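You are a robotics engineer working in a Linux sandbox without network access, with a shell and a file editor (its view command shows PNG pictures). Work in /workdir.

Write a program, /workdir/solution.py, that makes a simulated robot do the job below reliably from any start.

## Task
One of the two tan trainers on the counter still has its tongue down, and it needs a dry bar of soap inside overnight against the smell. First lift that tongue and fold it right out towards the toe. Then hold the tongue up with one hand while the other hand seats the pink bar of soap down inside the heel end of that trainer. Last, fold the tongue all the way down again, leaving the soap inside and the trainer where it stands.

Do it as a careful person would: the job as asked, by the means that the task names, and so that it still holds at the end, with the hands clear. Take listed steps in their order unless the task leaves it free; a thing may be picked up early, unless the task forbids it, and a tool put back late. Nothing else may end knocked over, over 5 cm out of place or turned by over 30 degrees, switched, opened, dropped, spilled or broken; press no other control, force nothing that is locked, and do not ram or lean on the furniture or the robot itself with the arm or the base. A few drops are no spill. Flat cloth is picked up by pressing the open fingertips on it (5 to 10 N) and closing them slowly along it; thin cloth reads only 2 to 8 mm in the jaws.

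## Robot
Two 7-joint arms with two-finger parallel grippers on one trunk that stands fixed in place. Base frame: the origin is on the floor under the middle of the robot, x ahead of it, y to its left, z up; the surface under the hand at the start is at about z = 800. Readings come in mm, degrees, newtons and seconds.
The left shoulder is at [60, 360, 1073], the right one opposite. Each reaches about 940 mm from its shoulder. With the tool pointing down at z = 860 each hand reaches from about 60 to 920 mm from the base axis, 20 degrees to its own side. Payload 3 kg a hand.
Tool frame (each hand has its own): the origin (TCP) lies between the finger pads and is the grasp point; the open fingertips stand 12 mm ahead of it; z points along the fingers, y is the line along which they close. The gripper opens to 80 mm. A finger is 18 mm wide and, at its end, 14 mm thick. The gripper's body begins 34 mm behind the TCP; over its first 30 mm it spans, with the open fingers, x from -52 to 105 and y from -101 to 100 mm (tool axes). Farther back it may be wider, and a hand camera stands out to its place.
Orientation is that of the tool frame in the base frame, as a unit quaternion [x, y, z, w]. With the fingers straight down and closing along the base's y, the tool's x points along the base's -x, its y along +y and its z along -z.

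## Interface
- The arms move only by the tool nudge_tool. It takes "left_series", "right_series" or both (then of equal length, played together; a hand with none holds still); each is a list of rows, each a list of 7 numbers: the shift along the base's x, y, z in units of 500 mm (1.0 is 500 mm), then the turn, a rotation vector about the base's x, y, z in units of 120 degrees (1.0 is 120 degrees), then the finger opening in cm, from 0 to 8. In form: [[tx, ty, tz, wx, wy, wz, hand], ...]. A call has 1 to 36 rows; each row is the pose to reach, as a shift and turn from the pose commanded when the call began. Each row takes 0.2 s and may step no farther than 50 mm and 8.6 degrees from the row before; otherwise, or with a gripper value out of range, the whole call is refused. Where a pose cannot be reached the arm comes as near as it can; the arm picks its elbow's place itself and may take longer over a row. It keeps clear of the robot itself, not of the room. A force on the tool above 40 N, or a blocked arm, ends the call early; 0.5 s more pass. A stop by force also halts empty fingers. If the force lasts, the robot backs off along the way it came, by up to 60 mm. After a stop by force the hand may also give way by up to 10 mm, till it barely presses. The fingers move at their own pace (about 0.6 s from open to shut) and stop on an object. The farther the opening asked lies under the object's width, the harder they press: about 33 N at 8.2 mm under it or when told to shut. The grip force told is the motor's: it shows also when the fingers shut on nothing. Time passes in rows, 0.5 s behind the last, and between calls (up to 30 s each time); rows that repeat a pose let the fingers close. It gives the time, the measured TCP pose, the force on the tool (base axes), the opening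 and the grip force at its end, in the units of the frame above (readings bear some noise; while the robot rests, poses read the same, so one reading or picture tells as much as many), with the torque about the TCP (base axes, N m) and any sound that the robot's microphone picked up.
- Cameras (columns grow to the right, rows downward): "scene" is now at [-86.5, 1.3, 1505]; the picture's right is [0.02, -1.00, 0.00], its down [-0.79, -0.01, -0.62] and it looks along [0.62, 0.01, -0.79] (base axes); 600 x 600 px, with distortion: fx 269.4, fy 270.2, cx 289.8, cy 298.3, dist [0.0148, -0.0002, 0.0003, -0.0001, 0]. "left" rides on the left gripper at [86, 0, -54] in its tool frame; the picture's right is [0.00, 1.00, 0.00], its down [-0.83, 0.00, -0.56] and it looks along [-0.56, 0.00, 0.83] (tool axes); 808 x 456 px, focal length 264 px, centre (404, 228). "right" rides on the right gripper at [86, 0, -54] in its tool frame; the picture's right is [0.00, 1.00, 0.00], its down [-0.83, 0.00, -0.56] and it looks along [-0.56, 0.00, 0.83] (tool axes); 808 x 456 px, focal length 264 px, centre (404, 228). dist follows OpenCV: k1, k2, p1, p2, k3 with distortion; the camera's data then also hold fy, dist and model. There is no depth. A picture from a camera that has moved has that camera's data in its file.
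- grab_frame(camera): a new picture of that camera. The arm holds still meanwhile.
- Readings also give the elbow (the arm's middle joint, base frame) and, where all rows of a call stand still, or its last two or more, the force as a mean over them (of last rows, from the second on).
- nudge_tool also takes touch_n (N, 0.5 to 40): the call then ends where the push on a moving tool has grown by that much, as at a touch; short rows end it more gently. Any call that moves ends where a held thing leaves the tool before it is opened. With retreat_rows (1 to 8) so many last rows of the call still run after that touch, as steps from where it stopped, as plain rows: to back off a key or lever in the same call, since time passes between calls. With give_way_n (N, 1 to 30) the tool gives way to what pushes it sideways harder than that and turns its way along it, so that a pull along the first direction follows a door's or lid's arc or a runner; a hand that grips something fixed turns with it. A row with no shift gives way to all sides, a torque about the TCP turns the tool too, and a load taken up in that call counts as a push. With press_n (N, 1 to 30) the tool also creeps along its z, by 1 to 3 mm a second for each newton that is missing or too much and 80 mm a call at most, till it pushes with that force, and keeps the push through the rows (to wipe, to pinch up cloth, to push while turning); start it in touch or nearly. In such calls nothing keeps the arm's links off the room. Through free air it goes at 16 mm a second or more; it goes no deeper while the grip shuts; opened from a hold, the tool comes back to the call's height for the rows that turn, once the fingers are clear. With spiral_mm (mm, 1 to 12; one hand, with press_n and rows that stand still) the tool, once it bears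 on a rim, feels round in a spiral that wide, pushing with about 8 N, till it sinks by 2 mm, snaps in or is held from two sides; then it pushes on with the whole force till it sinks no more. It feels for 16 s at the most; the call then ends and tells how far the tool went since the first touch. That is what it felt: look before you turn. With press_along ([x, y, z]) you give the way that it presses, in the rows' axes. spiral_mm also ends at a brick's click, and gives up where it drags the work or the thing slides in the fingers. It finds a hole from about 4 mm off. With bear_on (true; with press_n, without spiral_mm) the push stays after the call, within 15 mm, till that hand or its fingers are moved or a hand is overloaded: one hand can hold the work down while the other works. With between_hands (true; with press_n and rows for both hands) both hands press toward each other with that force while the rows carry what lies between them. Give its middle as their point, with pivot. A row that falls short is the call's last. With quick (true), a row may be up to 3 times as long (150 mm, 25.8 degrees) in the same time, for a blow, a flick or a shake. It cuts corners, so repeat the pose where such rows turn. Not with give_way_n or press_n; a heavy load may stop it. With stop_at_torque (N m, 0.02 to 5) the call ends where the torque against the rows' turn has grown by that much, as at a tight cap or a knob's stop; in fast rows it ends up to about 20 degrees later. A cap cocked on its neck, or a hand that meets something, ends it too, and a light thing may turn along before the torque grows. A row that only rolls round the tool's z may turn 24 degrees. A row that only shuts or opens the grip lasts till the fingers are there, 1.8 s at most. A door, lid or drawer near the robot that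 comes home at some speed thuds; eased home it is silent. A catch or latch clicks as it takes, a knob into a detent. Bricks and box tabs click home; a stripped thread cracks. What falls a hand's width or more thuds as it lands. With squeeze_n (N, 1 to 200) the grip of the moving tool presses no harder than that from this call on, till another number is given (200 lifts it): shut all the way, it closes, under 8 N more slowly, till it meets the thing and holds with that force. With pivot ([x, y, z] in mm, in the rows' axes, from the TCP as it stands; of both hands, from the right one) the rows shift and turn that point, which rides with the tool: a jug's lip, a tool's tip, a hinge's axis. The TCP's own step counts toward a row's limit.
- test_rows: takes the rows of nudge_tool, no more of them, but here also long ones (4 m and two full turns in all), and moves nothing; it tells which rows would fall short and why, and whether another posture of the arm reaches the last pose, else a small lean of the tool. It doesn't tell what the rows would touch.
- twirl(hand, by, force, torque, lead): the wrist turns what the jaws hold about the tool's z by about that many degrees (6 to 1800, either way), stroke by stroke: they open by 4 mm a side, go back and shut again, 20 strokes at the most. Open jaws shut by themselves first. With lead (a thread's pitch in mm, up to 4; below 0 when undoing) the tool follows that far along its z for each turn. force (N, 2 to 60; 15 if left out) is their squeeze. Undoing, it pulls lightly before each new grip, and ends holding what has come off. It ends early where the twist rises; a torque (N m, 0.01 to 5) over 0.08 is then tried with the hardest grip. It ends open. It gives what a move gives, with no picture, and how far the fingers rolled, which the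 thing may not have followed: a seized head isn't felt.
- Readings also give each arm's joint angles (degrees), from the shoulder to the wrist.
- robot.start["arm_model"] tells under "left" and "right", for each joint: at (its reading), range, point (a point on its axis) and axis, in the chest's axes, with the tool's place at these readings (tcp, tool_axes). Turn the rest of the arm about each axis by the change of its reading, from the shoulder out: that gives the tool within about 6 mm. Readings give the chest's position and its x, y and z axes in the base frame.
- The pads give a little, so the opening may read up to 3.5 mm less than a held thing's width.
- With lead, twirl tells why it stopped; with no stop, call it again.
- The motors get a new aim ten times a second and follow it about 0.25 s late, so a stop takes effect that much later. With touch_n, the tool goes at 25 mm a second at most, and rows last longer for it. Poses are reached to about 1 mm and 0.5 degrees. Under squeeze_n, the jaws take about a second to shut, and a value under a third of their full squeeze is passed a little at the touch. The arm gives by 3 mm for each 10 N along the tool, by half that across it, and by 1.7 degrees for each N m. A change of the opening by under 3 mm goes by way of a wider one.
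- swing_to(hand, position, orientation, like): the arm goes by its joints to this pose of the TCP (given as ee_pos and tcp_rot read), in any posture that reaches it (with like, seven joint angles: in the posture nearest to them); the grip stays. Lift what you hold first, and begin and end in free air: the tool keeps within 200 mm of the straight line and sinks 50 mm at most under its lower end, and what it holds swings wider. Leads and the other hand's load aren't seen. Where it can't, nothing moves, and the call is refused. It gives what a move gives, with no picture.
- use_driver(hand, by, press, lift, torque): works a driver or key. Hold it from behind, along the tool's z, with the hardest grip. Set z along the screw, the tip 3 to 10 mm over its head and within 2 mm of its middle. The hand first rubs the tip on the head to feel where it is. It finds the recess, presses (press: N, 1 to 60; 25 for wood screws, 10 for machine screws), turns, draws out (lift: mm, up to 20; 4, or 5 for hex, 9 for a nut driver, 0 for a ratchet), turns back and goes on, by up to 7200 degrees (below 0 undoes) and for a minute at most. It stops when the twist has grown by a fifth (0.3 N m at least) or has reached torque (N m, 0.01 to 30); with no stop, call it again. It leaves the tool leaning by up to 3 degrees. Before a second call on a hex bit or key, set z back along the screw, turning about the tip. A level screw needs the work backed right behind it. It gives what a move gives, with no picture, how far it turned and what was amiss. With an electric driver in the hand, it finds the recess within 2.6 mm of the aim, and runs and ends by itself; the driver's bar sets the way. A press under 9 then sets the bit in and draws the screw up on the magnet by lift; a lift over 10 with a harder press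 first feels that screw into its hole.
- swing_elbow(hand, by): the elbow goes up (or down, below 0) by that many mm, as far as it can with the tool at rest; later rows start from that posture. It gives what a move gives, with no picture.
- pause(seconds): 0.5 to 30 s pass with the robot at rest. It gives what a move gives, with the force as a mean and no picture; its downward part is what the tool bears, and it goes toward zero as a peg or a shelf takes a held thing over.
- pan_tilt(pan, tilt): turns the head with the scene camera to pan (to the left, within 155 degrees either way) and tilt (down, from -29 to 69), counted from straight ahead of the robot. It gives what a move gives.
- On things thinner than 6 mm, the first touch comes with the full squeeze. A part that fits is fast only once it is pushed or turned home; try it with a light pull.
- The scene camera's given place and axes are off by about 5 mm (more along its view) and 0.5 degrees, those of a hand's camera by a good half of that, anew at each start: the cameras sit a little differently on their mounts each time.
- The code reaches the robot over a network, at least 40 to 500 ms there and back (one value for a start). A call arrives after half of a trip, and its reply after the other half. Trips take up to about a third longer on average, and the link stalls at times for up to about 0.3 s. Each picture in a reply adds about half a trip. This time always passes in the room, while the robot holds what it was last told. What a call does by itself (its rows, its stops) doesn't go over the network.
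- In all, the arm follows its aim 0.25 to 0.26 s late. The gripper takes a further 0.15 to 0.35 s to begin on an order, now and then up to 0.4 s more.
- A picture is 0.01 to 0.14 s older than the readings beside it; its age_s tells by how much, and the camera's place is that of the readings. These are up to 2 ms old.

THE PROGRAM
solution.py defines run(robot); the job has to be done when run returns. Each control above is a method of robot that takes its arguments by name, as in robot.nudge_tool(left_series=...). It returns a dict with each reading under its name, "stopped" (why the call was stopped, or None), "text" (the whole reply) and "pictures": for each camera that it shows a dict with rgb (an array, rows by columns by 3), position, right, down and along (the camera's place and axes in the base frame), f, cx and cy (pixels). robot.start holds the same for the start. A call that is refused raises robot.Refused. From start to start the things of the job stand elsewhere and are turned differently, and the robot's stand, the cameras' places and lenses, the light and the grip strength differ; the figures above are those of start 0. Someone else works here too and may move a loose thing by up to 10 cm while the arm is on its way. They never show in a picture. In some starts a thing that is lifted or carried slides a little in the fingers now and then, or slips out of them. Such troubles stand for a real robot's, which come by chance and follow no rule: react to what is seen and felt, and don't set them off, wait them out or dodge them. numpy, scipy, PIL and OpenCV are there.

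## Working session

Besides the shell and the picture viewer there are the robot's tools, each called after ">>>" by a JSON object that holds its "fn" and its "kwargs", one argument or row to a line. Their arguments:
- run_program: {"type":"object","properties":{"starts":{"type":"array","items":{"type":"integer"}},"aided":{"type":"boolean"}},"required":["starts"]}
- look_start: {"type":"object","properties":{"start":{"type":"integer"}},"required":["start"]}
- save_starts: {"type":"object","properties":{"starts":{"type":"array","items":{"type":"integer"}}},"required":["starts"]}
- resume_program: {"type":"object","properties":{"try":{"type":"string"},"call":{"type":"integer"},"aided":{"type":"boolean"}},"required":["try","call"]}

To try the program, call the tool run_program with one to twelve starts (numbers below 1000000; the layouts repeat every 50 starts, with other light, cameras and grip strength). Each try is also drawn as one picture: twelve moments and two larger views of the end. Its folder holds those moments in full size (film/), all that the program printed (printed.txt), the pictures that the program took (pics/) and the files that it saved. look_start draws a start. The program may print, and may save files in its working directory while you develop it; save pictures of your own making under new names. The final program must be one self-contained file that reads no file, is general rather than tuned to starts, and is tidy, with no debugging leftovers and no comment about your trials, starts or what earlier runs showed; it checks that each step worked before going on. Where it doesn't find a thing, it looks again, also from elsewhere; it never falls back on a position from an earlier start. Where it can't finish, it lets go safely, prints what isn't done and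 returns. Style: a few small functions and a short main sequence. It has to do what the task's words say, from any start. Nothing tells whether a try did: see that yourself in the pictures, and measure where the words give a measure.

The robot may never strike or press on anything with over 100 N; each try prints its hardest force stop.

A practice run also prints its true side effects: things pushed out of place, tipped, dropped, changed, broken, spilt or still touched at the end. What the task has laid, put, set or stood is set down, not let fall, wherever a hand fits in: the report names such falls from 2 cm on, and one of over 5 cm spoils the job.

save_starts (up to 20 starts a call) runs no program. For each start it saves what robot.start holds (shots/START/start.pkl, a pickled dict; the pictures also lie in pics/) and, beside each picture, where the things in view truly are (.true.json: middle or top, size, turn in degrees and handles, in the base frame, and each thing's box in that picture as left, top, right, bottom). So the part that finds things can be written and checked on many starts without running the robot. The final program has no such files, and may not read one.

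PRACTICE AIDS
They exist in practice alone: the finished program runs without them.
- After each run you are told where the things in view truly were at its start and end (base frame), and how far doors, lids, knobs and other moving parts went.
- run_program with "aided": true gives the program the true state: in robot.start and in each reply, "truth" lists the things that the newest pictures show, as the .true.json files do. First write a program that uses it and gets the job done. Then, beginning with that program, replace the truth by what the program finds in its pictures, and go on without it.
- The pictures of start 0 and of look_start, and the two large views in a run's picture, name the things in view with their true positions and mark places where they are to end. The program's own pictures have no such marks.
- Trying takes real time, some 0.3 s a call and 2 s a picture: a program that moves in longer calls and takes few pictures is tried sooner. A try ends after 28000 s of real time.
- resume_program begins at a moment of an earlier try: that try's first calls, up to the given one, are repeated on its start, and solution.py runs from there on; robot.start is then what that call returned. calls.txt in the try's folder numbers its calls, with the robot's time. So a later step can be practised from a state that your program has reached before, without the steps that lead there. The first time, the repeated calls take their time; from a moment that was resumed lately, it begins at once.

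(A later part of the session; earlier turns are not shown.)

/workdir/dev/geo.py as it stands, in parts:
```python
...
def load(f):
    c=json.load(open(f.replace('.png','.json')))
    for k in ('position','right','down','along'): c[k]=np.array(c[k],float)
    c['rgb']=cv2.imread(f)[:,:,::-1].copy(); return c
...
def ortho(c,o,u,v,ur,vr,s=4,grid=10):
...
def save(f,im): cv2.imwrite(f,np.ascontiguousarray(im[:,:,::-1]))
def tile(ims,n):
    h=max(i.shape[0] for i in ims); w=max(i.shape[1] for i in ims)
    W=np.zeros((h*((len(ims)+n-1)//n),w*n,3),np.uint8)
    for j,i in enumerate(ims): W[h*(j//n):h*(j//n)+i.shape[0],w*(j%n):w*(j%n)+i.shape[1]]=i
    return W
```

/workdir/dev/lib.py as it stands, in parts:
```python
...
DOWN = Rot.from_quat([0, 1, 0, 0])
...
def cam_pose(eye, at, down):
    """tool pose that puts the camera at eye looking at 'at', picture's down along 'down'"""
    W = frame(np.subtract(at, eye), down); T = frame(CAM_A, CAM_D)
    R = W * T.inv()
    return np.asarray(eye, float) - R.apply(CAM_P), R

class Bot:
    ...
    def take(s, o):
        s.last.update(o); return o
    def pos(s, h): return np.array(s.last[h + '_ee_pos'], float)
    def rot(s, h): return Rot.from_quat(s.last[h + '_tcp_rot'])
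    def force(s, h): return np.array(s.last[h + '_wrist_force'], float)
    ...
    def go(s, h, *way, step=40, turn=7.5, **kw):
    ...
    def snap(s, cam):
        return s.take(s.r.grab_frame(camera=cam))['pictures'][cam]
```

View /workdir/dev/m.png

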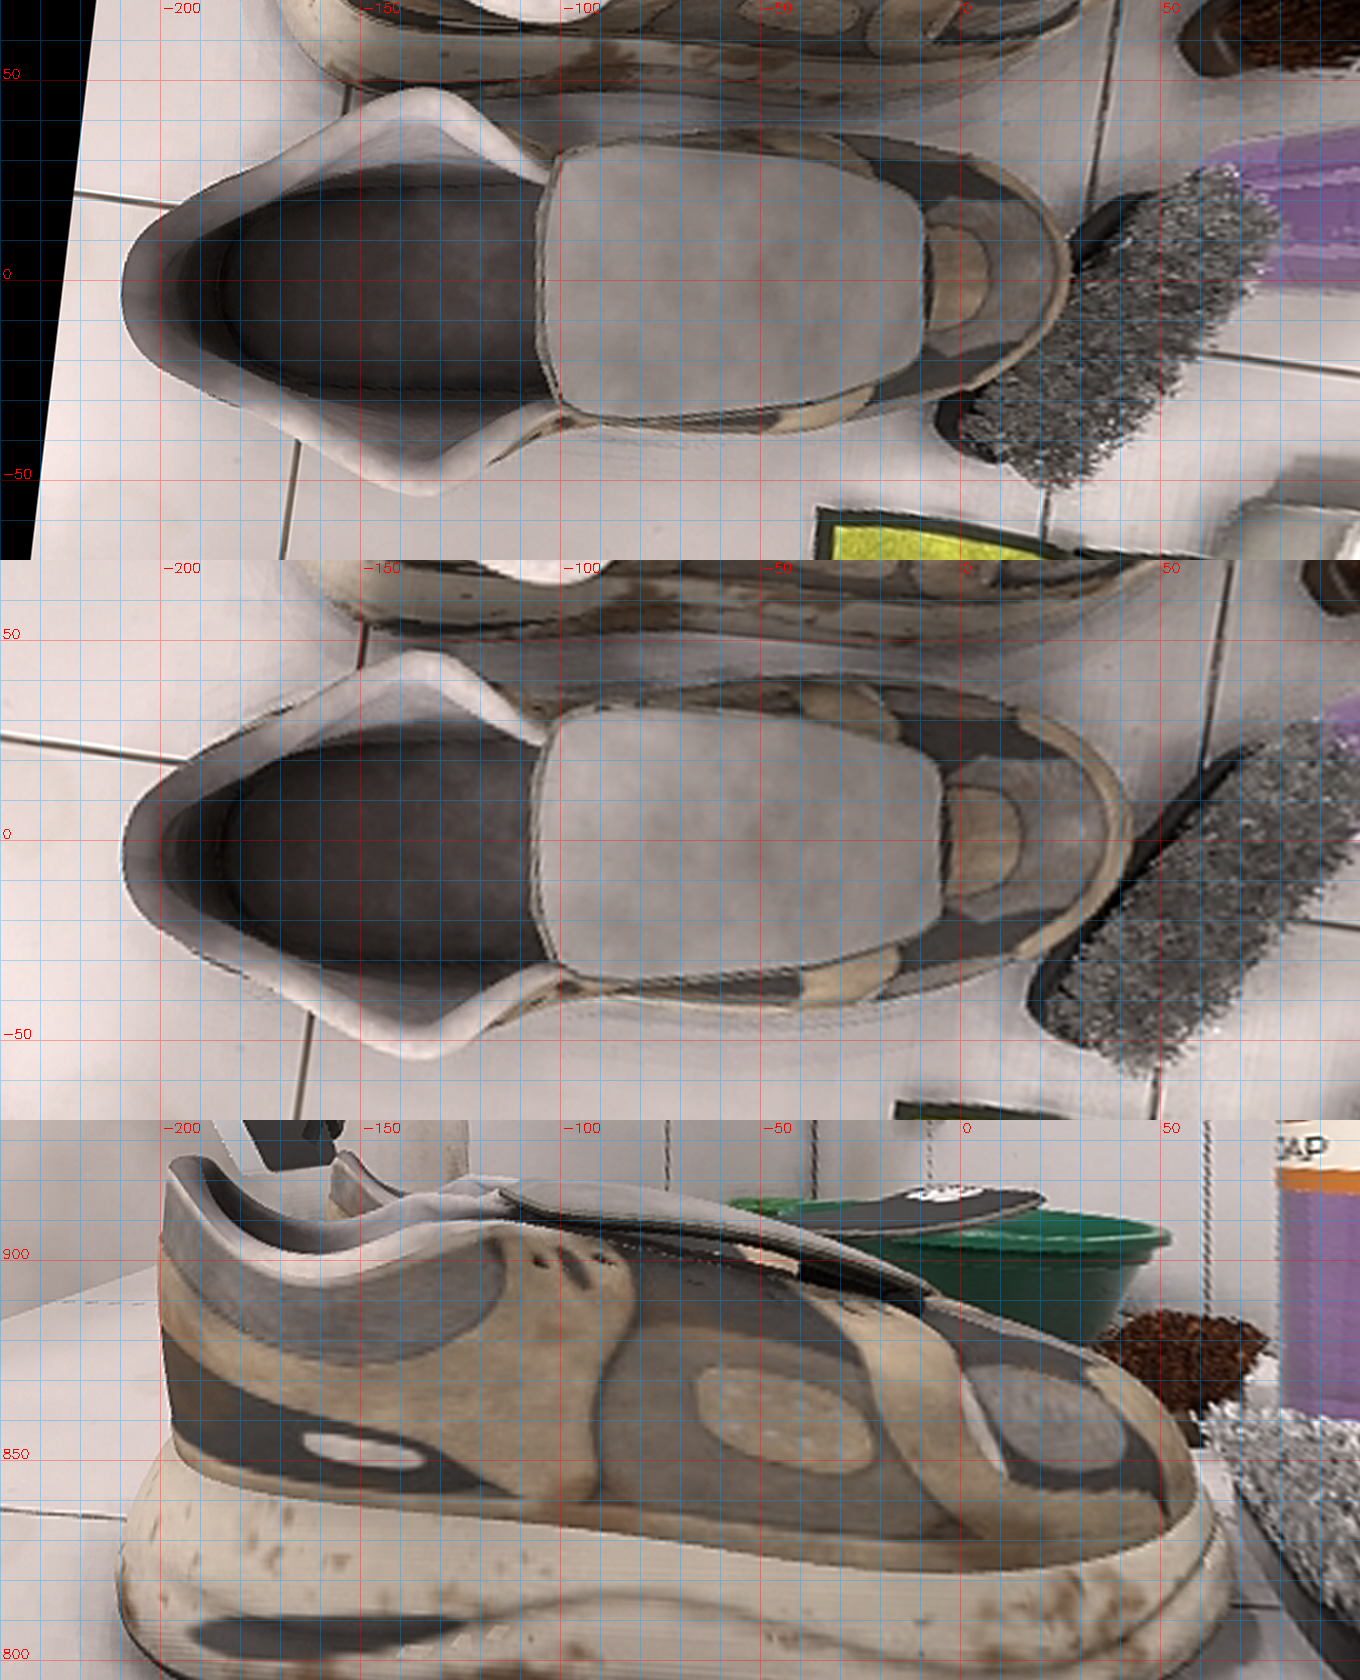

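```bash
cd /workdir; cat >> dev/lib.py <<'E'

def thing(b, name):
    for t in b.last.get('truth', []):
        if t['name'] == name: return t

class Shoe:
    def __init__(s, pivot, yaw):
        s.o = np.array([pivot[0], pivot[1], 0.]); s.R = Rot.from_euler('z', yaw, degrees=True)
    def at(s, u, v, z): return s.o + s.R.apply([u, v, z])
    def loc(s, p): return s.R.inv().apply(np.asarray(p, float) - s.o)
    def tool(s, tilt=0, spin=0):
        return s.R * Rot.from_euler('y', -tilt, degrees=True) * Rot.from_euler('z', spin, degrees=True) * DOWN

def true_shoe(b):
    g = thing(b, 'right shoe tongue')
    return Shoe(g['pivot'], np.degrees(np.arctan2(-g['axis'][0], g['axis'][1])))
def quiet(f, *a, **k):
    import io, contextlib
    with contextlib.redirect_stdout(io.StringIO()): return f(*a, **k)
E
cat > dev/e3.py <<'E'
def run(robot):
    b = Bot(robot)
    S = true_shoe(b)
    b.go('right', ([450, -300, 1150], DOWN))
    R = S.tool(0)
    b.go('left', (S.at(-80, 0, 1050), R), (S.at(-80, 0, 950), R))
    for u in (-90, -75, -60, -40):
        quiet(b.go, 'left', (S.at(u, 0, 945), R, 80))
        for z in (915, 911, 907, 903, 899, 895, 890):
            p = S.at(u, 0, z + 12)
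            o = quiet(b.go, 'left', (p, R, 80), (p, R, 80), touch_n=4)
            if o['stopped']: print('stop', o['stopped'], S.loc(b.pos('left')).round(1)); break
            o = quiet(b.go, 'left', (p, R, 50), squeeze_n=4)
            b.take(robot.pause(seconds=1))
            print(u, z, S.loc(b.pos('left')).round(1), 'w', b.last['left_gripper_width'], b.last['left_grasp_force'], b.force('left'))
            if z == 903: b.snap('left')
            quiet(b.go, 'left', (p, R, 80))
    b.go('left', (S.at(-80, 0, 1000), R))
E
cat dev/lib.py dev/e3.py > solution.py
```

```text
(no output)
```

>>> {"fn": "run_program", "kwargs": {
  "starts": [0],
  "aided": true
}}

```text
start 0: the program ran to its end; ended at 139 s after 103 calls; force stops 0; side effects: none; picture: runs/006_start0/film.png
truly, at the start (base frame, mm): right shoe tongue middle [652.0, 64.0, 904.0], turned to -0.0 degrees (shut 0.0, open 160.0); bar of soap middle [370.0, -86.0, 815.0], turned -7.0 degrees; inside of the right trainer top [645.0, 61.0, 836.0], turned 8.0 degrees; tile cleaner bottle trigger middle [847.0, -306.0, 1025.0], turned to -0.0 degrees (shut 0.0, open 20.0); toothbrush middle [688.0, 338.0, 863.0], turned 51.0 degrees; clear plastic box middle [697.0, 336.0, 830.0], turned -78.0 degrees; left tan trainer middle [661.0, 192.0, 861.0], turned 10.0 degrees; left shoe tongue middle [786.0, 214.0, 892.0], turned to 159.7 degrees (shut 0.0, open 160.0); clear lid middle [696.0, 341.0, 802.0], turned -78.0 degrees; spray head middle [819.0, 633.0, 1105.0], turned to 0.0 degrees (shut -25.0, open 30.0); dial middle [720.0, -350.0, 848.0], turned to 0.0 degrees (shut 0.0, open 355.0); dryer door middle [596.0, -606.0, 1022.0], turned to 0.0 degrees (shut 0.0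, open 115.0); tile cleaner bottle middle [860.0, -340.0, 935.0], turned -70.0 degrees; bottle cap middle [904.0, 126.0, 1028.0], turned -140.0 degrees; right tan trainer middle [644.0, 63.0, 861.0], turned 8.0 degrees; sponge middle [750.0, -265.0, 816.0]
truly, at the end (base frame, mm): right shoe tongue middle [652.0, 65.0, 904.0], turned to -0.0 degrees (shut 0.0, open 160.0); bar of soap middle [370.0, -86.0, 815.0], turned -7.0 degrees; inside of the right trainer top [645.0, 61.0, 836.0], turned 7.0 degrees; right tan trainer middle [644.0, 63.0, 861.0], turned 7.0 degrees; left tan trainer middle [661.0, 192.0, 861.0], turned 10.0 degrees; left shoe tongue middle [786.0, 214.0, 892.0], turned to 159.7 degrees (shut 0.0, open 160.0); soft white brush middle [832.0, 72.0, 818.0], turned -122.0 degrees; shoe soap bottle middle [904.0, 126.0, 916.0], turned -140.0 degrees; toothbrush middle [688.0, 338.0, 863.0], turned 51.0 degrees; shoelace middle [583.0, -191.0, 802.0]; yellow-green cloth middle [832.0, -108.0, 806.0]; clear plastic box middle [697.0, 336.0, 830.0], turned -78.0 degrees; clear lid middle [696.0, 341.0, 802.0], turned -78.0 degrees; dryer door middle [596.0, -606.0, 1022.0], turned to 0.0 degrees (shut 0.0, open 115.0); horsehair brush middle [914.0, 223.0, 819.0], turned -137.0 degrees; shoelace middle [582.0, -336.0, 802.0]
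truly, parts that move: right shoe tongue turns from 0 (shut) to 160 (open) degrees: -0 at the start, -0 to 2 on the way, -0 at the end; tile cleaner bottle trigger turns from 0 (shut) to 20 (open) degrees: -0 at the start, -0 to -0 on the way, -0 at the end; left shoe tongue turns from 0 (shut) to 160 (open) degrees: 159.7 at the start, 159.7 to 159.7 on the way, 159.7 at the end; spray head turns from -25 (shut) to 30 (open) degrees: 0 at the start, 0 to 0 on the way, 0 at the end; dial turns from 0 (shut) to 355 (open) degrees: 0 at the start, 0 to 0 on the way, 0 at the end; dryer door turns from 0 (shut) to 115 (open) degrees: 0 at the start, 0 to 0 on the way, 0 at the end
right to [ 450 -300 1150] at [ 450.4 -301.5 1150.9] rot err 0.3 F [ 0.  -0.1 -0.6] w 79.9 stop None pics []
left to [630.8  61.8 950. ] at [630.5  58.6 949.6] rot err 0.2 F [-0.5  0.2 -0.9] w 79.9 stop None pics []
-90 915 [-9.050e+01  2.000e-01  9.276e+02] w 49.1 0.1 [-0.4  0.3  0.1]
-90 911 [-91.   -2.  925.9] w 49.4 0.2 [ 0.4 -1.9  4. ]
stop stopped in row 1 (left hand): the force on the tool changed by as much as was asked; the commanded pose now lies on the row's line, as far along as the tool got [-9.130e+01  9.000e-01  9.257e+02]
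-75 915 [-7.520e+01 -4.000e-01  9.268e+02] w 50.0 0.0 [0.3 0.7 0.1]
-75 911 [-75.6  -1.  924.6] w 49.9 0.2 [-0.3 -0.5  2.2]
-75 907 [-75.4  -0.  919.4] w 66.4 3.3 [0.4 1.1 0.6]
-75 903 [-7.440e+01 -3.000e-01  9.151e+02] w 66.1 13.1 [-0.5 -0.2  0.2]
-75 899 [-7.480e+01  2.000e-01  9.111e+02] w 67.5 6.8 [-0.6  1.7  2.4]
-75 895 [-7.520e+01  2.000e-01  9.078e+02] w 69.7 2.3 [0.4 1.4 1.8]
-75 890 [-7.520e+01  2.000e-01  9.031e+02] w 71.9 3.5 [ 0.2 -0.2  0.7]
-60 915 [-5.990e+01  3.000e-01  9.283e+02] w 48.9 0.2 [-0.2 -0.2  0.2]
-60 911 [-6.000e+01  6.000e-01  9.232e+02] w 54.0 0.1 [-0.3  0.3 -0.2]
-60 907 [-5.960e+01 -5.000e-01  9.188e+02] w 64.7 4.1 [ 0.2  0.5 -1.1]
-60 903 [-6.060e+01 -5.000e-01  9.148e+02] w 65.2 2.7 [-0.5  1.1  0.9]
-60 899 [-5.960e+01 -3.000e-01  9.109e+02] w 64.5 3.9 [-0.5  1.1  0.4]
-60 895 [-59.6   1.5 908. ] w 65.1 2.9 [-0.6  1.3  1.6]
-60 890 [-60.8   0.  902.1] w 71.4 5.0 [ 0.8 -2.8  0.4]
-40 915 [-4.01e+01 -6.00e-01  9.27e+02] w 51.2 0.1 [-0.2  0.2  0. ]
-40 911 [-40.1   0.  923.8] w 49.2 0.0 [ 0.  -0.2  0.8]
-40 907 [-3.990e+01  9.000e-01  9.195e+02] w 58.4 0.1 [ 0.9 -0.2  0.6]
-40 903 [-3.980e+01  6.000e-01  9.152e+02] w 62.5 4.1 [-0.1 -0.1 -0.8]
-40 899 [-4.000e+01  2.000e-01  9.108e+02] w 62.6 2.4 [-0.2  1.8 -0.1]
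-40 895 [-3.990e+01 -3.000e-01  9.068e+02] w 73.5 0.1 [ 0.1 -0.3 -0.2]
-40 890 [-39.6   0.  903.1] w 62.6 3.6 [ 0.  -0.2  0.1]
left to [ 630.8   61.8 1000. ] at [631.   62.9 997.8] rot err 0.5 F [ 0.9 -0.4 -0.6] w 79.4 stop None pics []
```

```bash
cd /workdir; cat > dev/e4.py <<'E'
def tongue_pose(S, ang, tilt, u0=-68, z0=906, ahead=6):
    r = np.hypot(u0, z0 - 888); e = np.arctan2(z0 - 888, -u0) + np.radians(ang)
    R = S.tool(tilt)
    return S.at(-r * np.cos(e), 0, 888 + r * np.sin(e)) - R.apply([0, 0, ahead]), R
def show(b, S, tag=''):
    g = thing(b, 'right shoe tongue'); n = thing(b, 'inside of the right trainer')
    print(tag, 'tongue', g and (g['now'], g['pivot']), 'yaw', n and n['yaw'], 'tcp', S.loc(b.pos('left')).round(1).tolist(), 'w', b.last['left_gripper_width'], b.last['left_grasp_force'], 'F', b.force('left'), b.last['stopped'])
def run(robot):
    b = Bot(robot)
    S = true_shoe(b)
    p, R = cam_pose(S.at(-60, -230, 960), S.at(-30, 0, 900), (0, 1, 1))
    quiet(b.go, 'right', (p + [0, 0, 120], R)); b.go('right', (p, R))
    p, R = tongue_pose(S, 0, 0)
    b.go('left', (p + [0, 0, 130], R), (p + [0, 0, 30], R))
    b.go('left', (p + [0, 0, 30], R))
    b.go('left', (p, R), (p, R), touch_n=5)
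    b.go('left', (p, R, 0), squeeze_n=8)
    b.take(robot.pause(seconds=1)); show(b, S); b.snap('right')
    for a0, a1 in [(0, 20), (20, 50), (50, 80), (80, 110), (110, 140), (140, 160)]:
        quiet(b.go, 'left', *[tongue_pose(S, a, 20 * a / 160) for a in np.arange(a0 + 5, a1 + 1, 5)])
        b.snap('right'); show(b, S, a1)
    b.snap('left')
    for a0, a1 in [(160, 120), (120, 80), (80, 40), (40, 10), (10, 0)]:
        quiet(b.go, 'left', *[tongue_pose(S, a, 20 * a / 160) for a in np.arange(a0 - 5, a1 - 1, -5)])
        b.snap('right'); show(b, S, a1)
    b.go('left', (p, R, 80))
    b.go('left', (p + [0, 0, 100], R)); show(b, S)
E
cat dev/lib.py dev/e4.py > solution.py
```

```text
(no output)
```

>>> {"fn": "run_program", "kwargs": {
  "starts": [0],
  "aided": true
}}

```text
start 0: the program ran to its end; ended at 36 s after 33 calls; force stops 3, the hardest at 53 N; side effects: none; picture: runs/007_start0/film.png
truly, at the start (base frame, mm): right shoe tongue middle [652.0, 64.0, 904.0], turned to -0.0 degrees (shut 0.0, open 160.0); bar of soap middle [370.0, -86.0, 815.0], turned -7.0 degrees; inside of the right trainer top [645.0, 61.0, 836.0], turned 8.0 degrees; tile cleaner bottle trigger middle [847.0, -306.0, 1025.0], turned to -0.0 degrees (shut 0.0, open 20.0); toothbrush middle [688.0, 338.0, 863.0], turned 51.0 degrees; clear plastic box middle [697.0, 336.0, 830.0], turned -78.0 degrees; left tan trainer middle [661.0, 192.0, 861.0], turned 10.0 degrees; left shoe tongue middle [786.0, 214.0, 892.0], turned to 159.7 degrees (shut 0.0, open 160.0); clear lid middle [696.0, 341.0, 802.0], turned -78.0 degrees; spray head middle [819.0, 633.0, 1105.0], turned to 0.0 degrees (shut -25.0, open 30.0); dial middle [720.0, -350.0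, 848.0], turned to 0.0 degrees (shut 0.0, open 355.0); dryer door middle [596.0, -606.0, 1022.0], turned to 0.0 degrees (shut 0.0, open 115.0); tile cleaner bottle middle [860.0, -340.0, 935.0], turned -70.0 degrees; bottle cap middle [904.0, 126.0, 1028.0], turned -140.0 degrees; right tan trainer middle [644.0, 63.0, 861.0], turned 8.0 degrees; sponge middle [750.0, -265.0, 816.0]
truly, at the end (base frame, mm): right shoe tongue middle [657.0, 68.0, 904.0], turned to -0.0 degrees (shut 0.0, open 160.0); bar of soap middle [370.0, -86.0, 815.0], turned -7.0 degrees; inside of the right trainer top [650.0, 65.0, 836.0], turned 5.0 degrees; right tan trainer middle [649.0, 67.0, 861.0], turned 5.0 degrees; left tan trainer middle [661.0, 192.0, 861.0], turned 10.0 degrees; yellow-green cloth middle [832.0, -108.0, 806.0]; shoelace middle [583.0, -191.0, 802.0]; left shoe tongue middle [786.0, 214.0, 892.0], turned to 159.7 degrees (shut 0.0, open 160.0); soft white brush middle [832.0, 72.0, 818.0], turned -122.0 degrees; sponge middle [750.0, -265.0, 816.0]; bottle cap middle [904.0, 126.0, 1028.0], turned -140.0 degrees; shoe soap bottle middle [904.0, 126.0, 916.0], turned -140.0 degrees; dial middle [720.0, -350.0, 848.0], turned to 0.0 degrees (shut 0.0, open 355.0); toothbrush middle [688.0, 338.0, 863.0], turned 51.0 degrees; white brush tray middle [968.0, -95.0, 823.0], turned 0.0 degrees; kitchen timer middle [720.0, -350.0, 817.0], turned -100.0 degrees
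truly, parts that move: right shoe tongue turns from 0 (shut) to 160 (open) degrees: -0 at the start, -0 to 64.7 on the way, -0 at the end; tile cleaner bottle trigger turns from 0 (shut) to 20 (open) degrees: -0 at the start, -0 to -0 on the way, -0 at the end; left shoe tongue turns from 0 (shut) to 160 (open) degrees: 159.7 at the start, 159.7 to 159.7 on the way, 159.7 at the end; spray head turns from -25 (shut) to 30 (open) degrees: 0 at the start, 0 to 0 on the way, 0 at the end; dial turns from 0 (shut) to 355 (open) degrees: 0 at the start, 0 to 0 on the way, 0 at the end; dryer door turns from 0 (shut) to 115 (open) degrees: 0 at the start, 0 to 0 on the way, 0 at the end
right to [682.1 -62.9 976. ] at [680.7 -61.6 973.5] rot err 0.1 F [ 0.4 -0.5 -0.1] w 79.9 stop None pics []
left to [642.7  63.5 942. ] at [643.7  64.6 943. ] rot err 0.2 F [ 0.5 -0.1 -1.3] w 79.9 stop None pics []
left to [642.7  63.5 942. ] at [642.4  63.5 942. ] rot err 0.2 F [-0.3 -0.1 -0.3] w 79.9 stop None pics []
left to [642.7  63.5 912. ] at [641.9  62.7 910.4] rot err 0.4 F [-0.3 -1.1 -0.1] w 79.9 stop None pics []
left to [642.7  63.5 912. ] at [643.1  63.5 912. ] rot err 0.3 F [-0.7  0.5  0.9] w 65.9 stop None pics []
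 tongue (0.2, [710.0, 73.0, 888.0]) yaw 8.0 tcp [-67.7, -0.1, 911.9] w 65.2 8.1 F [-0.5 -0.5 -0.3] None
20 tongue (17.7, [711.0, 73.0, 888.0]) yaw 8.0 tcp [-57.6, -0.1, 934.1] w 65.8 8.7 F [-2.5  1.6 -0.3] None
50 tongue (43.6, [711.0, 74.0, 888.0]) yaw 9.0 tcp [-31.5, 0.5, 959.2] w 65.8 9.0 F [-0.7 -0.5  1.3] None
80 tongue (64.1, [713.0, 74.0, 888.0]) yaw 7.0 tcp [5.0, -0.3, 963.9] w 60.4 0.2 F [-0.5  0.1 -0.6] None
110 tongue (64.1, [713.0, 74.0, 888.0]) yaw 7.0 tcp [39.0, -0.2, 952.0] w 29.9 0.1 F [-0.3  0.2  0.1] None
140 tongue (46.7, [730.0, 75.0, 887.0]) yaw 7.0 tcp [60.7, -1.8, 932.4] w 0.1 0.1 F [-3.3 -0.9 10.6] None
160 tongue (64.7, [717.0, 74.0, 887.0]) yaw 6.0 tcp [63.7, -2.2, 936.3] w 0.1 0.0 F [-1.5  5.1 15. ] None
120 tongue (59.6, [723.0, 74.0, 887.0]) yaw 6.0 tcp [65.1, -3.0, 935.4] w 0.1 0.2 F [-3.7  4.3 12. ] None
80 tongue (60.1, [716.0, 74.0, 888.0]) yaw 5.0 tcp [6.1, -0.5, 955.9] w 0.1 0.1 F [ 0.7 -0.4  0.3] None
40 tongue (22.3, [716.0, 74.0, 888.0]) yaw 5.0 tcp [-41.6, -0.7, 951.0] w 0.1 0.1 F [-0.1  0.2 -0.5] None
10 tongue (-0.0, [716.0, 74.0, 888.0]) yaw 5.0 tcp [-63.5, -0.0, 925.9] w 0.2 0.0 F [1.4 0.5 2.5] None
0 tongue (-0.0, [716.0, 74.0, 887.0]) yaw 5.0 tcp [-63.7, 0.2, 925.5] w 0.2 0.9 F [ 5.9  1.7 23.8] None
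left to [642.7  63.5 912. ] at [648.1  64.2 926.6] rot err 0.7 F [1.8 0.8 1.1] w 5.9 stop stopped in row 1 (left hand): the force on the tool passed its limit at 53 N (the readings are from after the stop); the commanded pose is now the measured one pics []
left to [ 642.7   63.5 1012. ] at [ 642.6   64.3 1009.7] rot err 0.4 F [-0.7 -0.2  0.4] w 79.7 stop None pics []
 tongue (-0.0, [716.0, 74.0, 888.0]) yaw 5.0 tcp [-68.0, 0.8, 1009.7] w 79.7 0.1 F [-0.7 -0.2  0.4] None
```

```bash
cd /workdir; python3 -c "
import sys; sys.path.insert(0,'dev')
from geo import *
fs=sorted(glob.glob('runs/007_start0/pics/*right.png'))[1:]
a=np.radians(8.1);u=np.array([np.cos(a),np.sin(a),0]);v=np.array([-u[1],u[0],0]);z=np.array([0,0,1.])
o=np.array([710,73,0.])
ims=[ortho(load(f),o-34*v,u,z,(-130,110),(860,1020),3) for f in fs[:6]]
save('dev/m.png',tile(ims,2))"
```

```text
(no output)
```

View /workdir/dev/m.png

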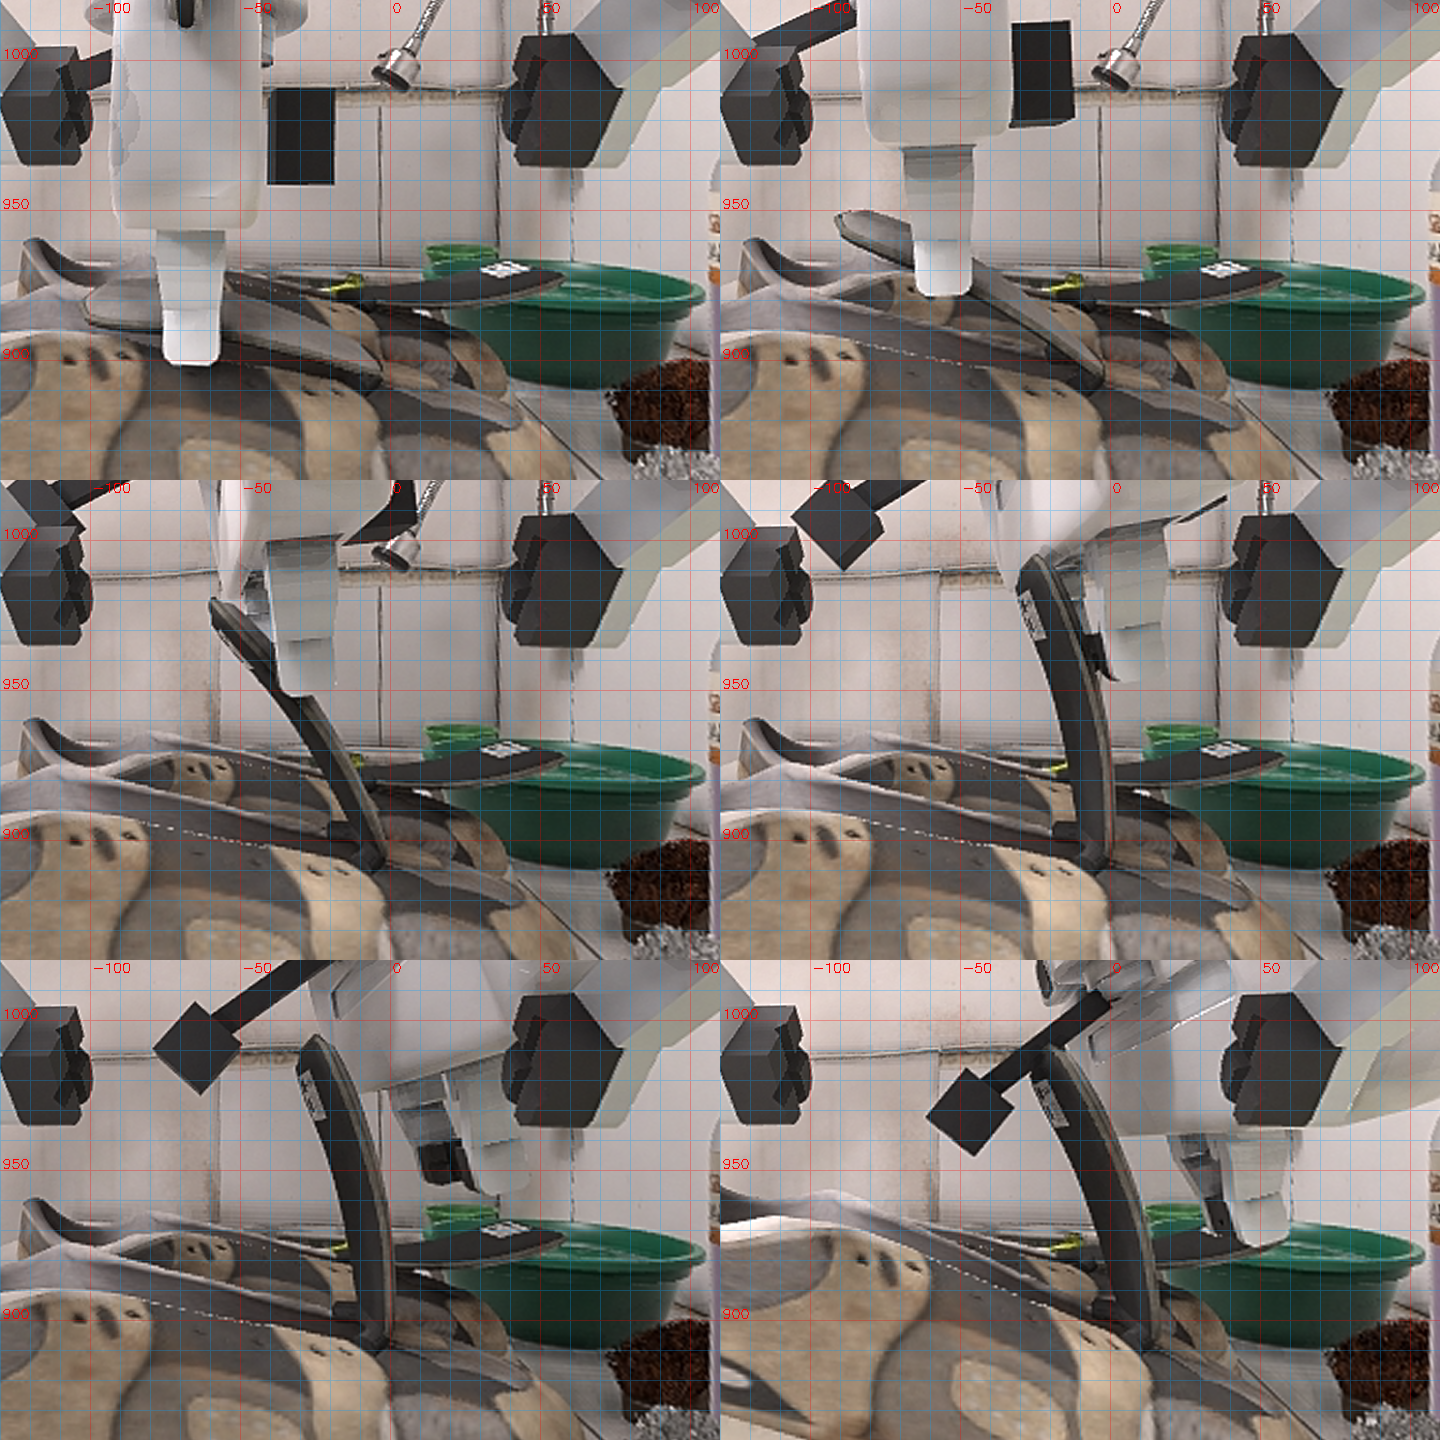

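```bash
cd /workdir; cat >> dev/lib.py <<'E'
def tongue_pose(S, ang, tilt, u0=-68, z0=906, ahead=6):
    r = np.hypot(u0, z0 - 888); e = np.arctan2(z0 - 888, -u0) + np.radians(ang)
    R = S.tool(tilt)
    return S.at(-r * np.cos(e), 0, 888 + r * np.sin(e)) - R.apply([0, 0, ahead]), R
def show(b, S, tag='', h='left'):
    g = thing(b, 'right shoe tongue'); n = thing(b, 'inside of the right trainer')
    print(tag, 'tongue', g and (g['now'], g['pivot']), 'yaw', n and n['yaw'], 'tcp', S.loc(b.pos(h)).round(1).tolist(), 'w', b.last[h + '_gripper_width'], b.last[h + '_grasp_force'], 'F', b.force(h), b.last[h + '_moment'], b.last['stopped'])
E
cat > dev/e5.py <<'E'
def run(robot):
    b = Bot(robot)
    S = true_shoe(b)
    quiet(b.go, 'right', ([450, -300, 1150], DOWN))
    p, R = tongue_pose(S, 0, 0, -76, 907, 4)
    quiet(b.go, 'left', (p + [0, 0, 130], R), (p + [0, 0, 30], R))
    for sq in (30, 15, 5):
        S = true_shoe(b)
        p, R = tongue_pose(S, 0, 0, -76, 907, 4)
        quiet(b.go, 'left', (p + [0, 0, 30], R, 80))
        quiet(b.go, 'left', (p, R), (p, R), touch_n=5)
        quiet(b.go, 'left', (p, R, 0), squeeze_n=sq)
        b.take(robot.pause(seconds=1)); show(b, S, 'sq %d' % sq)
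        ok = True
        for a0, a1 in [(0, 20), (20, 40), (40, 60), (60, 40), (40, 20), (20, 0)]:
            quiet(b.go, 'left', *[tongue_pose(S, a, 0, -76, 907, 4) for a in np.linspace(a0, a1, 5)[1:]])
            b.take(robot.pause(seconds=1)); show(b, S, a1)
            if b.last['left_gripper_width'] < 58: ok = False; break
        quiet(b.go, 'left', (b.pos('left'), R, 80))
        if not ok: break
    quiet(b.go, 'left', (b.pos('left') + [0, 0, 100], R)); show(b, S)
E
cat dev/lib.py dev/e5.py > solution.py
```

```text
(no output)
```

>>> {"fn": "run_program", "kwargs": {
  "starts": [0],
  "aided": true
}}

```text
start 0: the program ran to its end; ended at 81 s after 54 calls; force stops 0; side effects: none; picture: runs/008_start0/film.png
truly, at the start (base frame, mm): right shoe tongue middle [652.0, 64.0, 904.0], turned to -0.0 degrees (shut 0.0, open 160.0); bar of soap middle [370.0, -86.0, 815.0], turned -7.0 degrees; inside of the right trainer top [645.0, 61.0, 836.0], turned 8.0 degrees; tile cleaner bottle trigger middle [847.0, -306.0, 1025.0], turned to -0.0 degrees (shut 0.0, open 20.0); toothbrush middle [688.0, 338.0, 863.0], turned 51.0 degrees; clear plastic box middle [697.0, 336.0, 830.0], turned -78.0 degrees; left tan trainer middle [661.0, 192.0, 861.0], turned 10.0 degrees; left shoe tongue middle [786.0, 214.0, 892.0], turned to 159.7 degrees (shut 0.0, open 160.0); clear lid middle [696.0, 341.0, 802.0], turned -78.0 degrees; spray head middle [819.0, 633.0, 1105.0], turned to 0.0 degrees (shut -25.0, open 30.0); dial middle [720.0, -350.0, 848.0], turned to 0.0 degrees (shut 0.0, open 355.0); dryer door middle [596.0, -606.0, 1022.0], turned to 0.0 degrees (shut 0.0, open 115.0); tile cleaner bottle middle [860.0, -340.0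, 935.0], turned -70.0 degrees; bottle cap middle [904.0, 126.0, 1028.0], turned -140.0 degrees; right tan trainer middle [644.0, 63.0, 861.0], turned 8.0 degrees; sponge middle [750.0, -265.0, 816.0]
truly, at the end (base frame, mm): right shoe tongue middle [649.0, 65.0, 906.0], turned to 2.2 degrees (shut 0.0, open 160.0); bar of soap middle [370.0, -86.0, 815.0], turned -7.0 degrees; inside of the right trainer top [642.0, 61.0, 836.0], turned 8.0 degrees; right tan trainer middle [641.0, 63.0, 861.0], turned 8.0 degrees; left tan trainer middle [661.0, 192.0, 861.0], turned 10.0 degrees; left shoe tongue middle [786.0, 214.0, 892.0], turned to 159.7 degrees (shut 0.0, open 160.0); soft white brush middle [832.0, 72.0, 818.0], turned -122.0 degrees; bottle cap middle [904.0, 126.0, 1028.0], turned -140.0 degrees; shoe soap bottle middle [904.0, 126.0, 916.0], turned -140.0 degrees; toothbrush middle [688.0, 338.0, 863.0], turned 51.0 degrees; shoelace middle [583.0, -191.0, 802.0]; yellow-green cloth middle [832.0, -108.0, 806.0]; clear plastic box middle [697.0, 336.0, 830.0], turned -78.0 degrees; clear lid middle [696.0, 341.0, 802.0], turned -78.0 degrees; dryer door middle [596.0, -606.0, 1022.0], turned to 0.0 degrees (shut 0.0, open 115.0); shoelace middle [582.0, -336.0, 802.0]
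truly, parts that move: right shoe tongue turns from 0 (shut) to 160 (open) degrees: -0 at the start, -0 to 52.5 on the way, 2.2 at the end; tile cleaner bottle trigger turns from 0 (shut) to 20 (open) degrees: -0 at the start, -0 to -0 on the way, -0 at the end; left shoe tongue turns from 0 (shut) to 160 (open) degrees: 159.7 at the start, 159.7 to 159.7 on the way, 159.7 at the end; spray head turns from -25 (shut) to 30 (open) degrees: 0 at the start, 0 to 0 on the way, 0 at the end; dial turns from 0 (shut) to 355 (open) degrees: 0 at the start, 0 to 0 on the way, 0 at the end; dryer door turns from 0 (shut) to 115 (open) degrees: 0 at the start, 0 to 0 on the way, 0 at the end
yaw 8.0 tcp [-46.4, 0.9, 954.8] w 65.9 33.5 F [ 0.3 -0.1 -3.2] [-0.01, 0.13, -0.01] None
60 tongue (26.6, [754.0, 81.0, 922.0]) yaw 8.0 tcp [-21.8, 1.4, 968.0] w 65.9 33.3 F [ 0.9  0.2 -2.2] [0.03, 0.05, 0.04] None
40 tongue (22.8, [731.0, 76.0, 908.0]) yaw 8.0 tcp [-45.3, -1.3, 955.1] w 65.9 32.9 F [ 1.1 -1.2 -1.3] [-0.16, 0.03, 0.09] None
20 tongue (16.8, [710.0, 75.0, 889.0]) yaw 8.0 tcp [-66.2, 1.1, 935.6] w 65.9 32.8 F [ 0.2 -0.7 -2.4] [-0.11, 0.1, 0.07] None
0 tongue (0.7, [710.0, 74.0, 888.0]) yaw 8.0 tcp [-75.4, 0.1, 913.3] w 65.8 32.1 F [1.2 1.7 1.2] [-0.04, -0.09, 0.07] None
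sq 15 tongue (1.6, [710.0, 74.0, 888.0]) yaw 9.0 tcp [-75.0, -0.6, 911.7] w 66.7 15.4 F [0.4 2.8 3.1] [-0.13, 0.02, 0.01] None
20 tongue (18.3, [709.0, 73.0, 888.0]) yaw 9.0 tcp [-66.2, -1.1, 935.0] w 66.0 14.9 F [ 1.5 -0.1  0.3] [-0.07, -0.01, 0.04] None
40 tongue (38.0, [709.0, 74.0, 887.0]) yaw 8.0 tcp [-45.6, 0.5, 956.5] w 66.3 14.7 F [-1.9  0.4  2.6] [-0.14, -0.01, -0.11] None
60 tongue (51.8, [712.0, 74.0, 887.0]) yaw 9.0 tcp [-22.1, 0.4, 968.1] w 66.3 14.9 F [-2.6 -0.8  4.1] [0.04, 0.11, -0.12] None
40 tongue (36.2, [710.0, 74.0, 887.0]) yaw 8.0 tcp [-45.5, 0.4, 955.2] w 66.4 13.9 F [-2.5  0.8  4.5] [-0.11, -0.01, -0.05] None
20 tongue (17.6, [710.0, 73.0, 888.0]) yaw 8.0 tcp [-64.6, -0.3, 934.2] w 66.0 13.6 F [ 0.4  1.6 -0.2] [-0.15, -0.01, 0.05] None
0 tongue (1.1, [708.0, 73.0, 888.0]) yaw 8.0 tcp [-76.2, -0.4, 911.9] w 66.0 14.1 F [0.9 0.6 0.7] [-0.22, -0.07, 0.01] None
sq 5 tongue (1.6, [708.0, 74.0, 887.0]) yaw 8.0 tcp [-76.8, -0.3, 911.3] w 67.3 6.5 F [ 0.  -2.6  1.8] [-0.11, -0.02, -0.01] None
20 tongue (18.4, [709.0, 74.0, 888.0]) yaw 8.0 tcp [-65.3, 0.5, 934.9] w 66.9 6.1 F [ 0.3  1.3 -0.4] [-0.01, -0.02, -0.03] None
40 tongue (36.6, [709.0, 74.0, 888.0]) yaw 8.0 tcp [-46.2, 0.3, 955.6] w 67.1 5.5 F [-1.1 -1.6  0.9] [0.03, 0.01, 0.0] None
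60 tongue (52.5, [711.0, 74.0, 887.0]) yaw 8.0 tcp [-21.4, -0.3, 968.8] w 67.1 6.0 F [-2.7 -1.   5.3] [0.03, 0.05, -0.01] None
40 tongue (35.8, [709.0, 74.0, 888.0]) yaw 8.0 tcp [-46.4, -0.0, 954.1] w 66.7 5.9 F [-0.2 -2.8  2.1] [-0.13, -0.04, 0.01] None
20 tongue (18.2, [708.0, 75.0, 888.0]) yaw 8.0 tcp [-64.4, 0.9, 934.0] w 67.0 5.9 F [ 2.1  0.5 -1.7] [0.06, -0.02, -0.03] None
0 tongue (2.2, [707.0, 73.0, 887.0]) yaw 8.0 tcp [-76.3, -0.2, 911.8] w 66.7 5.4 F [-3.2  1.3  1.6] [0.02, 0.03, -0.03] None
 tongue (2.2, [707.0, 73.0, 888.0]) yaw 8.0 tcp [-75.5, 0.1, 1010.9] w 79.6 0.1 F [ 1.2  1.  -0.5] [-0.01, 0.01, -0.05] None
```

```bash
cd /workdir; cat > dev/e6.py <<'E'
def polar(S, ang, r, e0, tilt, ahead):
    e = np.radians(e0 + ang); R = S.tool(tilt)
    return S.at(-r * np.cos(e), 0, 888 + r * np.sin(e)) - R.apply([0, 0, ahead]), R
def pinch(b, sq=5):
    quiet(b.go, 'left', (b.pos('left'), b.rot('left'), 0), squeeze_n=sq)
    b.take(b.r.pause(seconds=1))
def run(robot):
    b = Bot(robot)
    S = true_shoe(b)
    quiet(b.go, 'right', ([450, -300, 1150], DOWN))
    R = S.tool(0)
    quiet(b.go, 'left', (S.at(-80, 0, 1050), R), (S.at(-80, 0, 950), R))
    for u in (-82, -88, -94):
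        quiet(b.go, 'left', (S.at(u, 0, 935), R, 80))
        for z in (908, 905, 902):
            p = S.at(u, 0, z + 12)
            o = quiet(b.go, 'left', (p, R, 80), (p, R, 80), touch_n=4)
            if o['stopped']: print('stop', S.loc(b.pos('left')).round(1)); break
            pinch(b, 4); show(b, S, (u, z))
            quiet(b.go, 'left', (p, R, 80))
    quiet(b.go, 'left', (S.at(-72, 0, 935), R, 80))
    quiet(b.go, 'left', (S.at(-72, 0, 913), R, 80), touch_n=4)
    pinch(b)
    d = np.array([9, 0, 3.]); 
    quiet(b.go, 'left', *[(polar(S, a, 84, 15, 0, 0)[0] + S.R.apply(d), R) for a in range(5, 41, 5)])
    show(b, S, 'lifted')
    quiet(b.go, 'left', (b.pos('left'), R, 80))
    for r in (60, 70, 76, 82, 88, 94, 100, 106, 112):
        S = true_shoe(b); a = thing(b, 'right shoe tongue')['now']
        p, R = polar(S, a, r, 15, 0, 3)
        if r < 76: continue
        quiet(b.go, 'left', (p, R, 80), (p, R, 80), touch_n=4)
        pinch(b, 4); show(b, S, r)
        quiet(b.go, 'left', (p, R, 80))
    S = true_shoe(b); a = thing(b, 'right shoe tongue')['now']
    p, R = polar(S, a, 90, 15, 0, 3)
    quiet(b.go, 'left', (p, R, 80), (p, R, 80), touch_n=4)
    pinch(b, 6)
    for a1 in (60, 80, 100, 120, 140, 150, 160):
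        quiet(b.go, 'left', *[polar(S, x, 90, 15, max(0, x - 80) / 4, 3) for x in np.linspace(a, a1, 5)[1:]]); a = a1
        b.take(robot.pause(seconds=1)); show(b, S, a1)
        if b.last['left_gripper_width'] < 58: break
    b.snap('left'); b.snap('scene')
E
cat dev/lib.py dev/e6.py > solution.py
```

```text
(no output)
```

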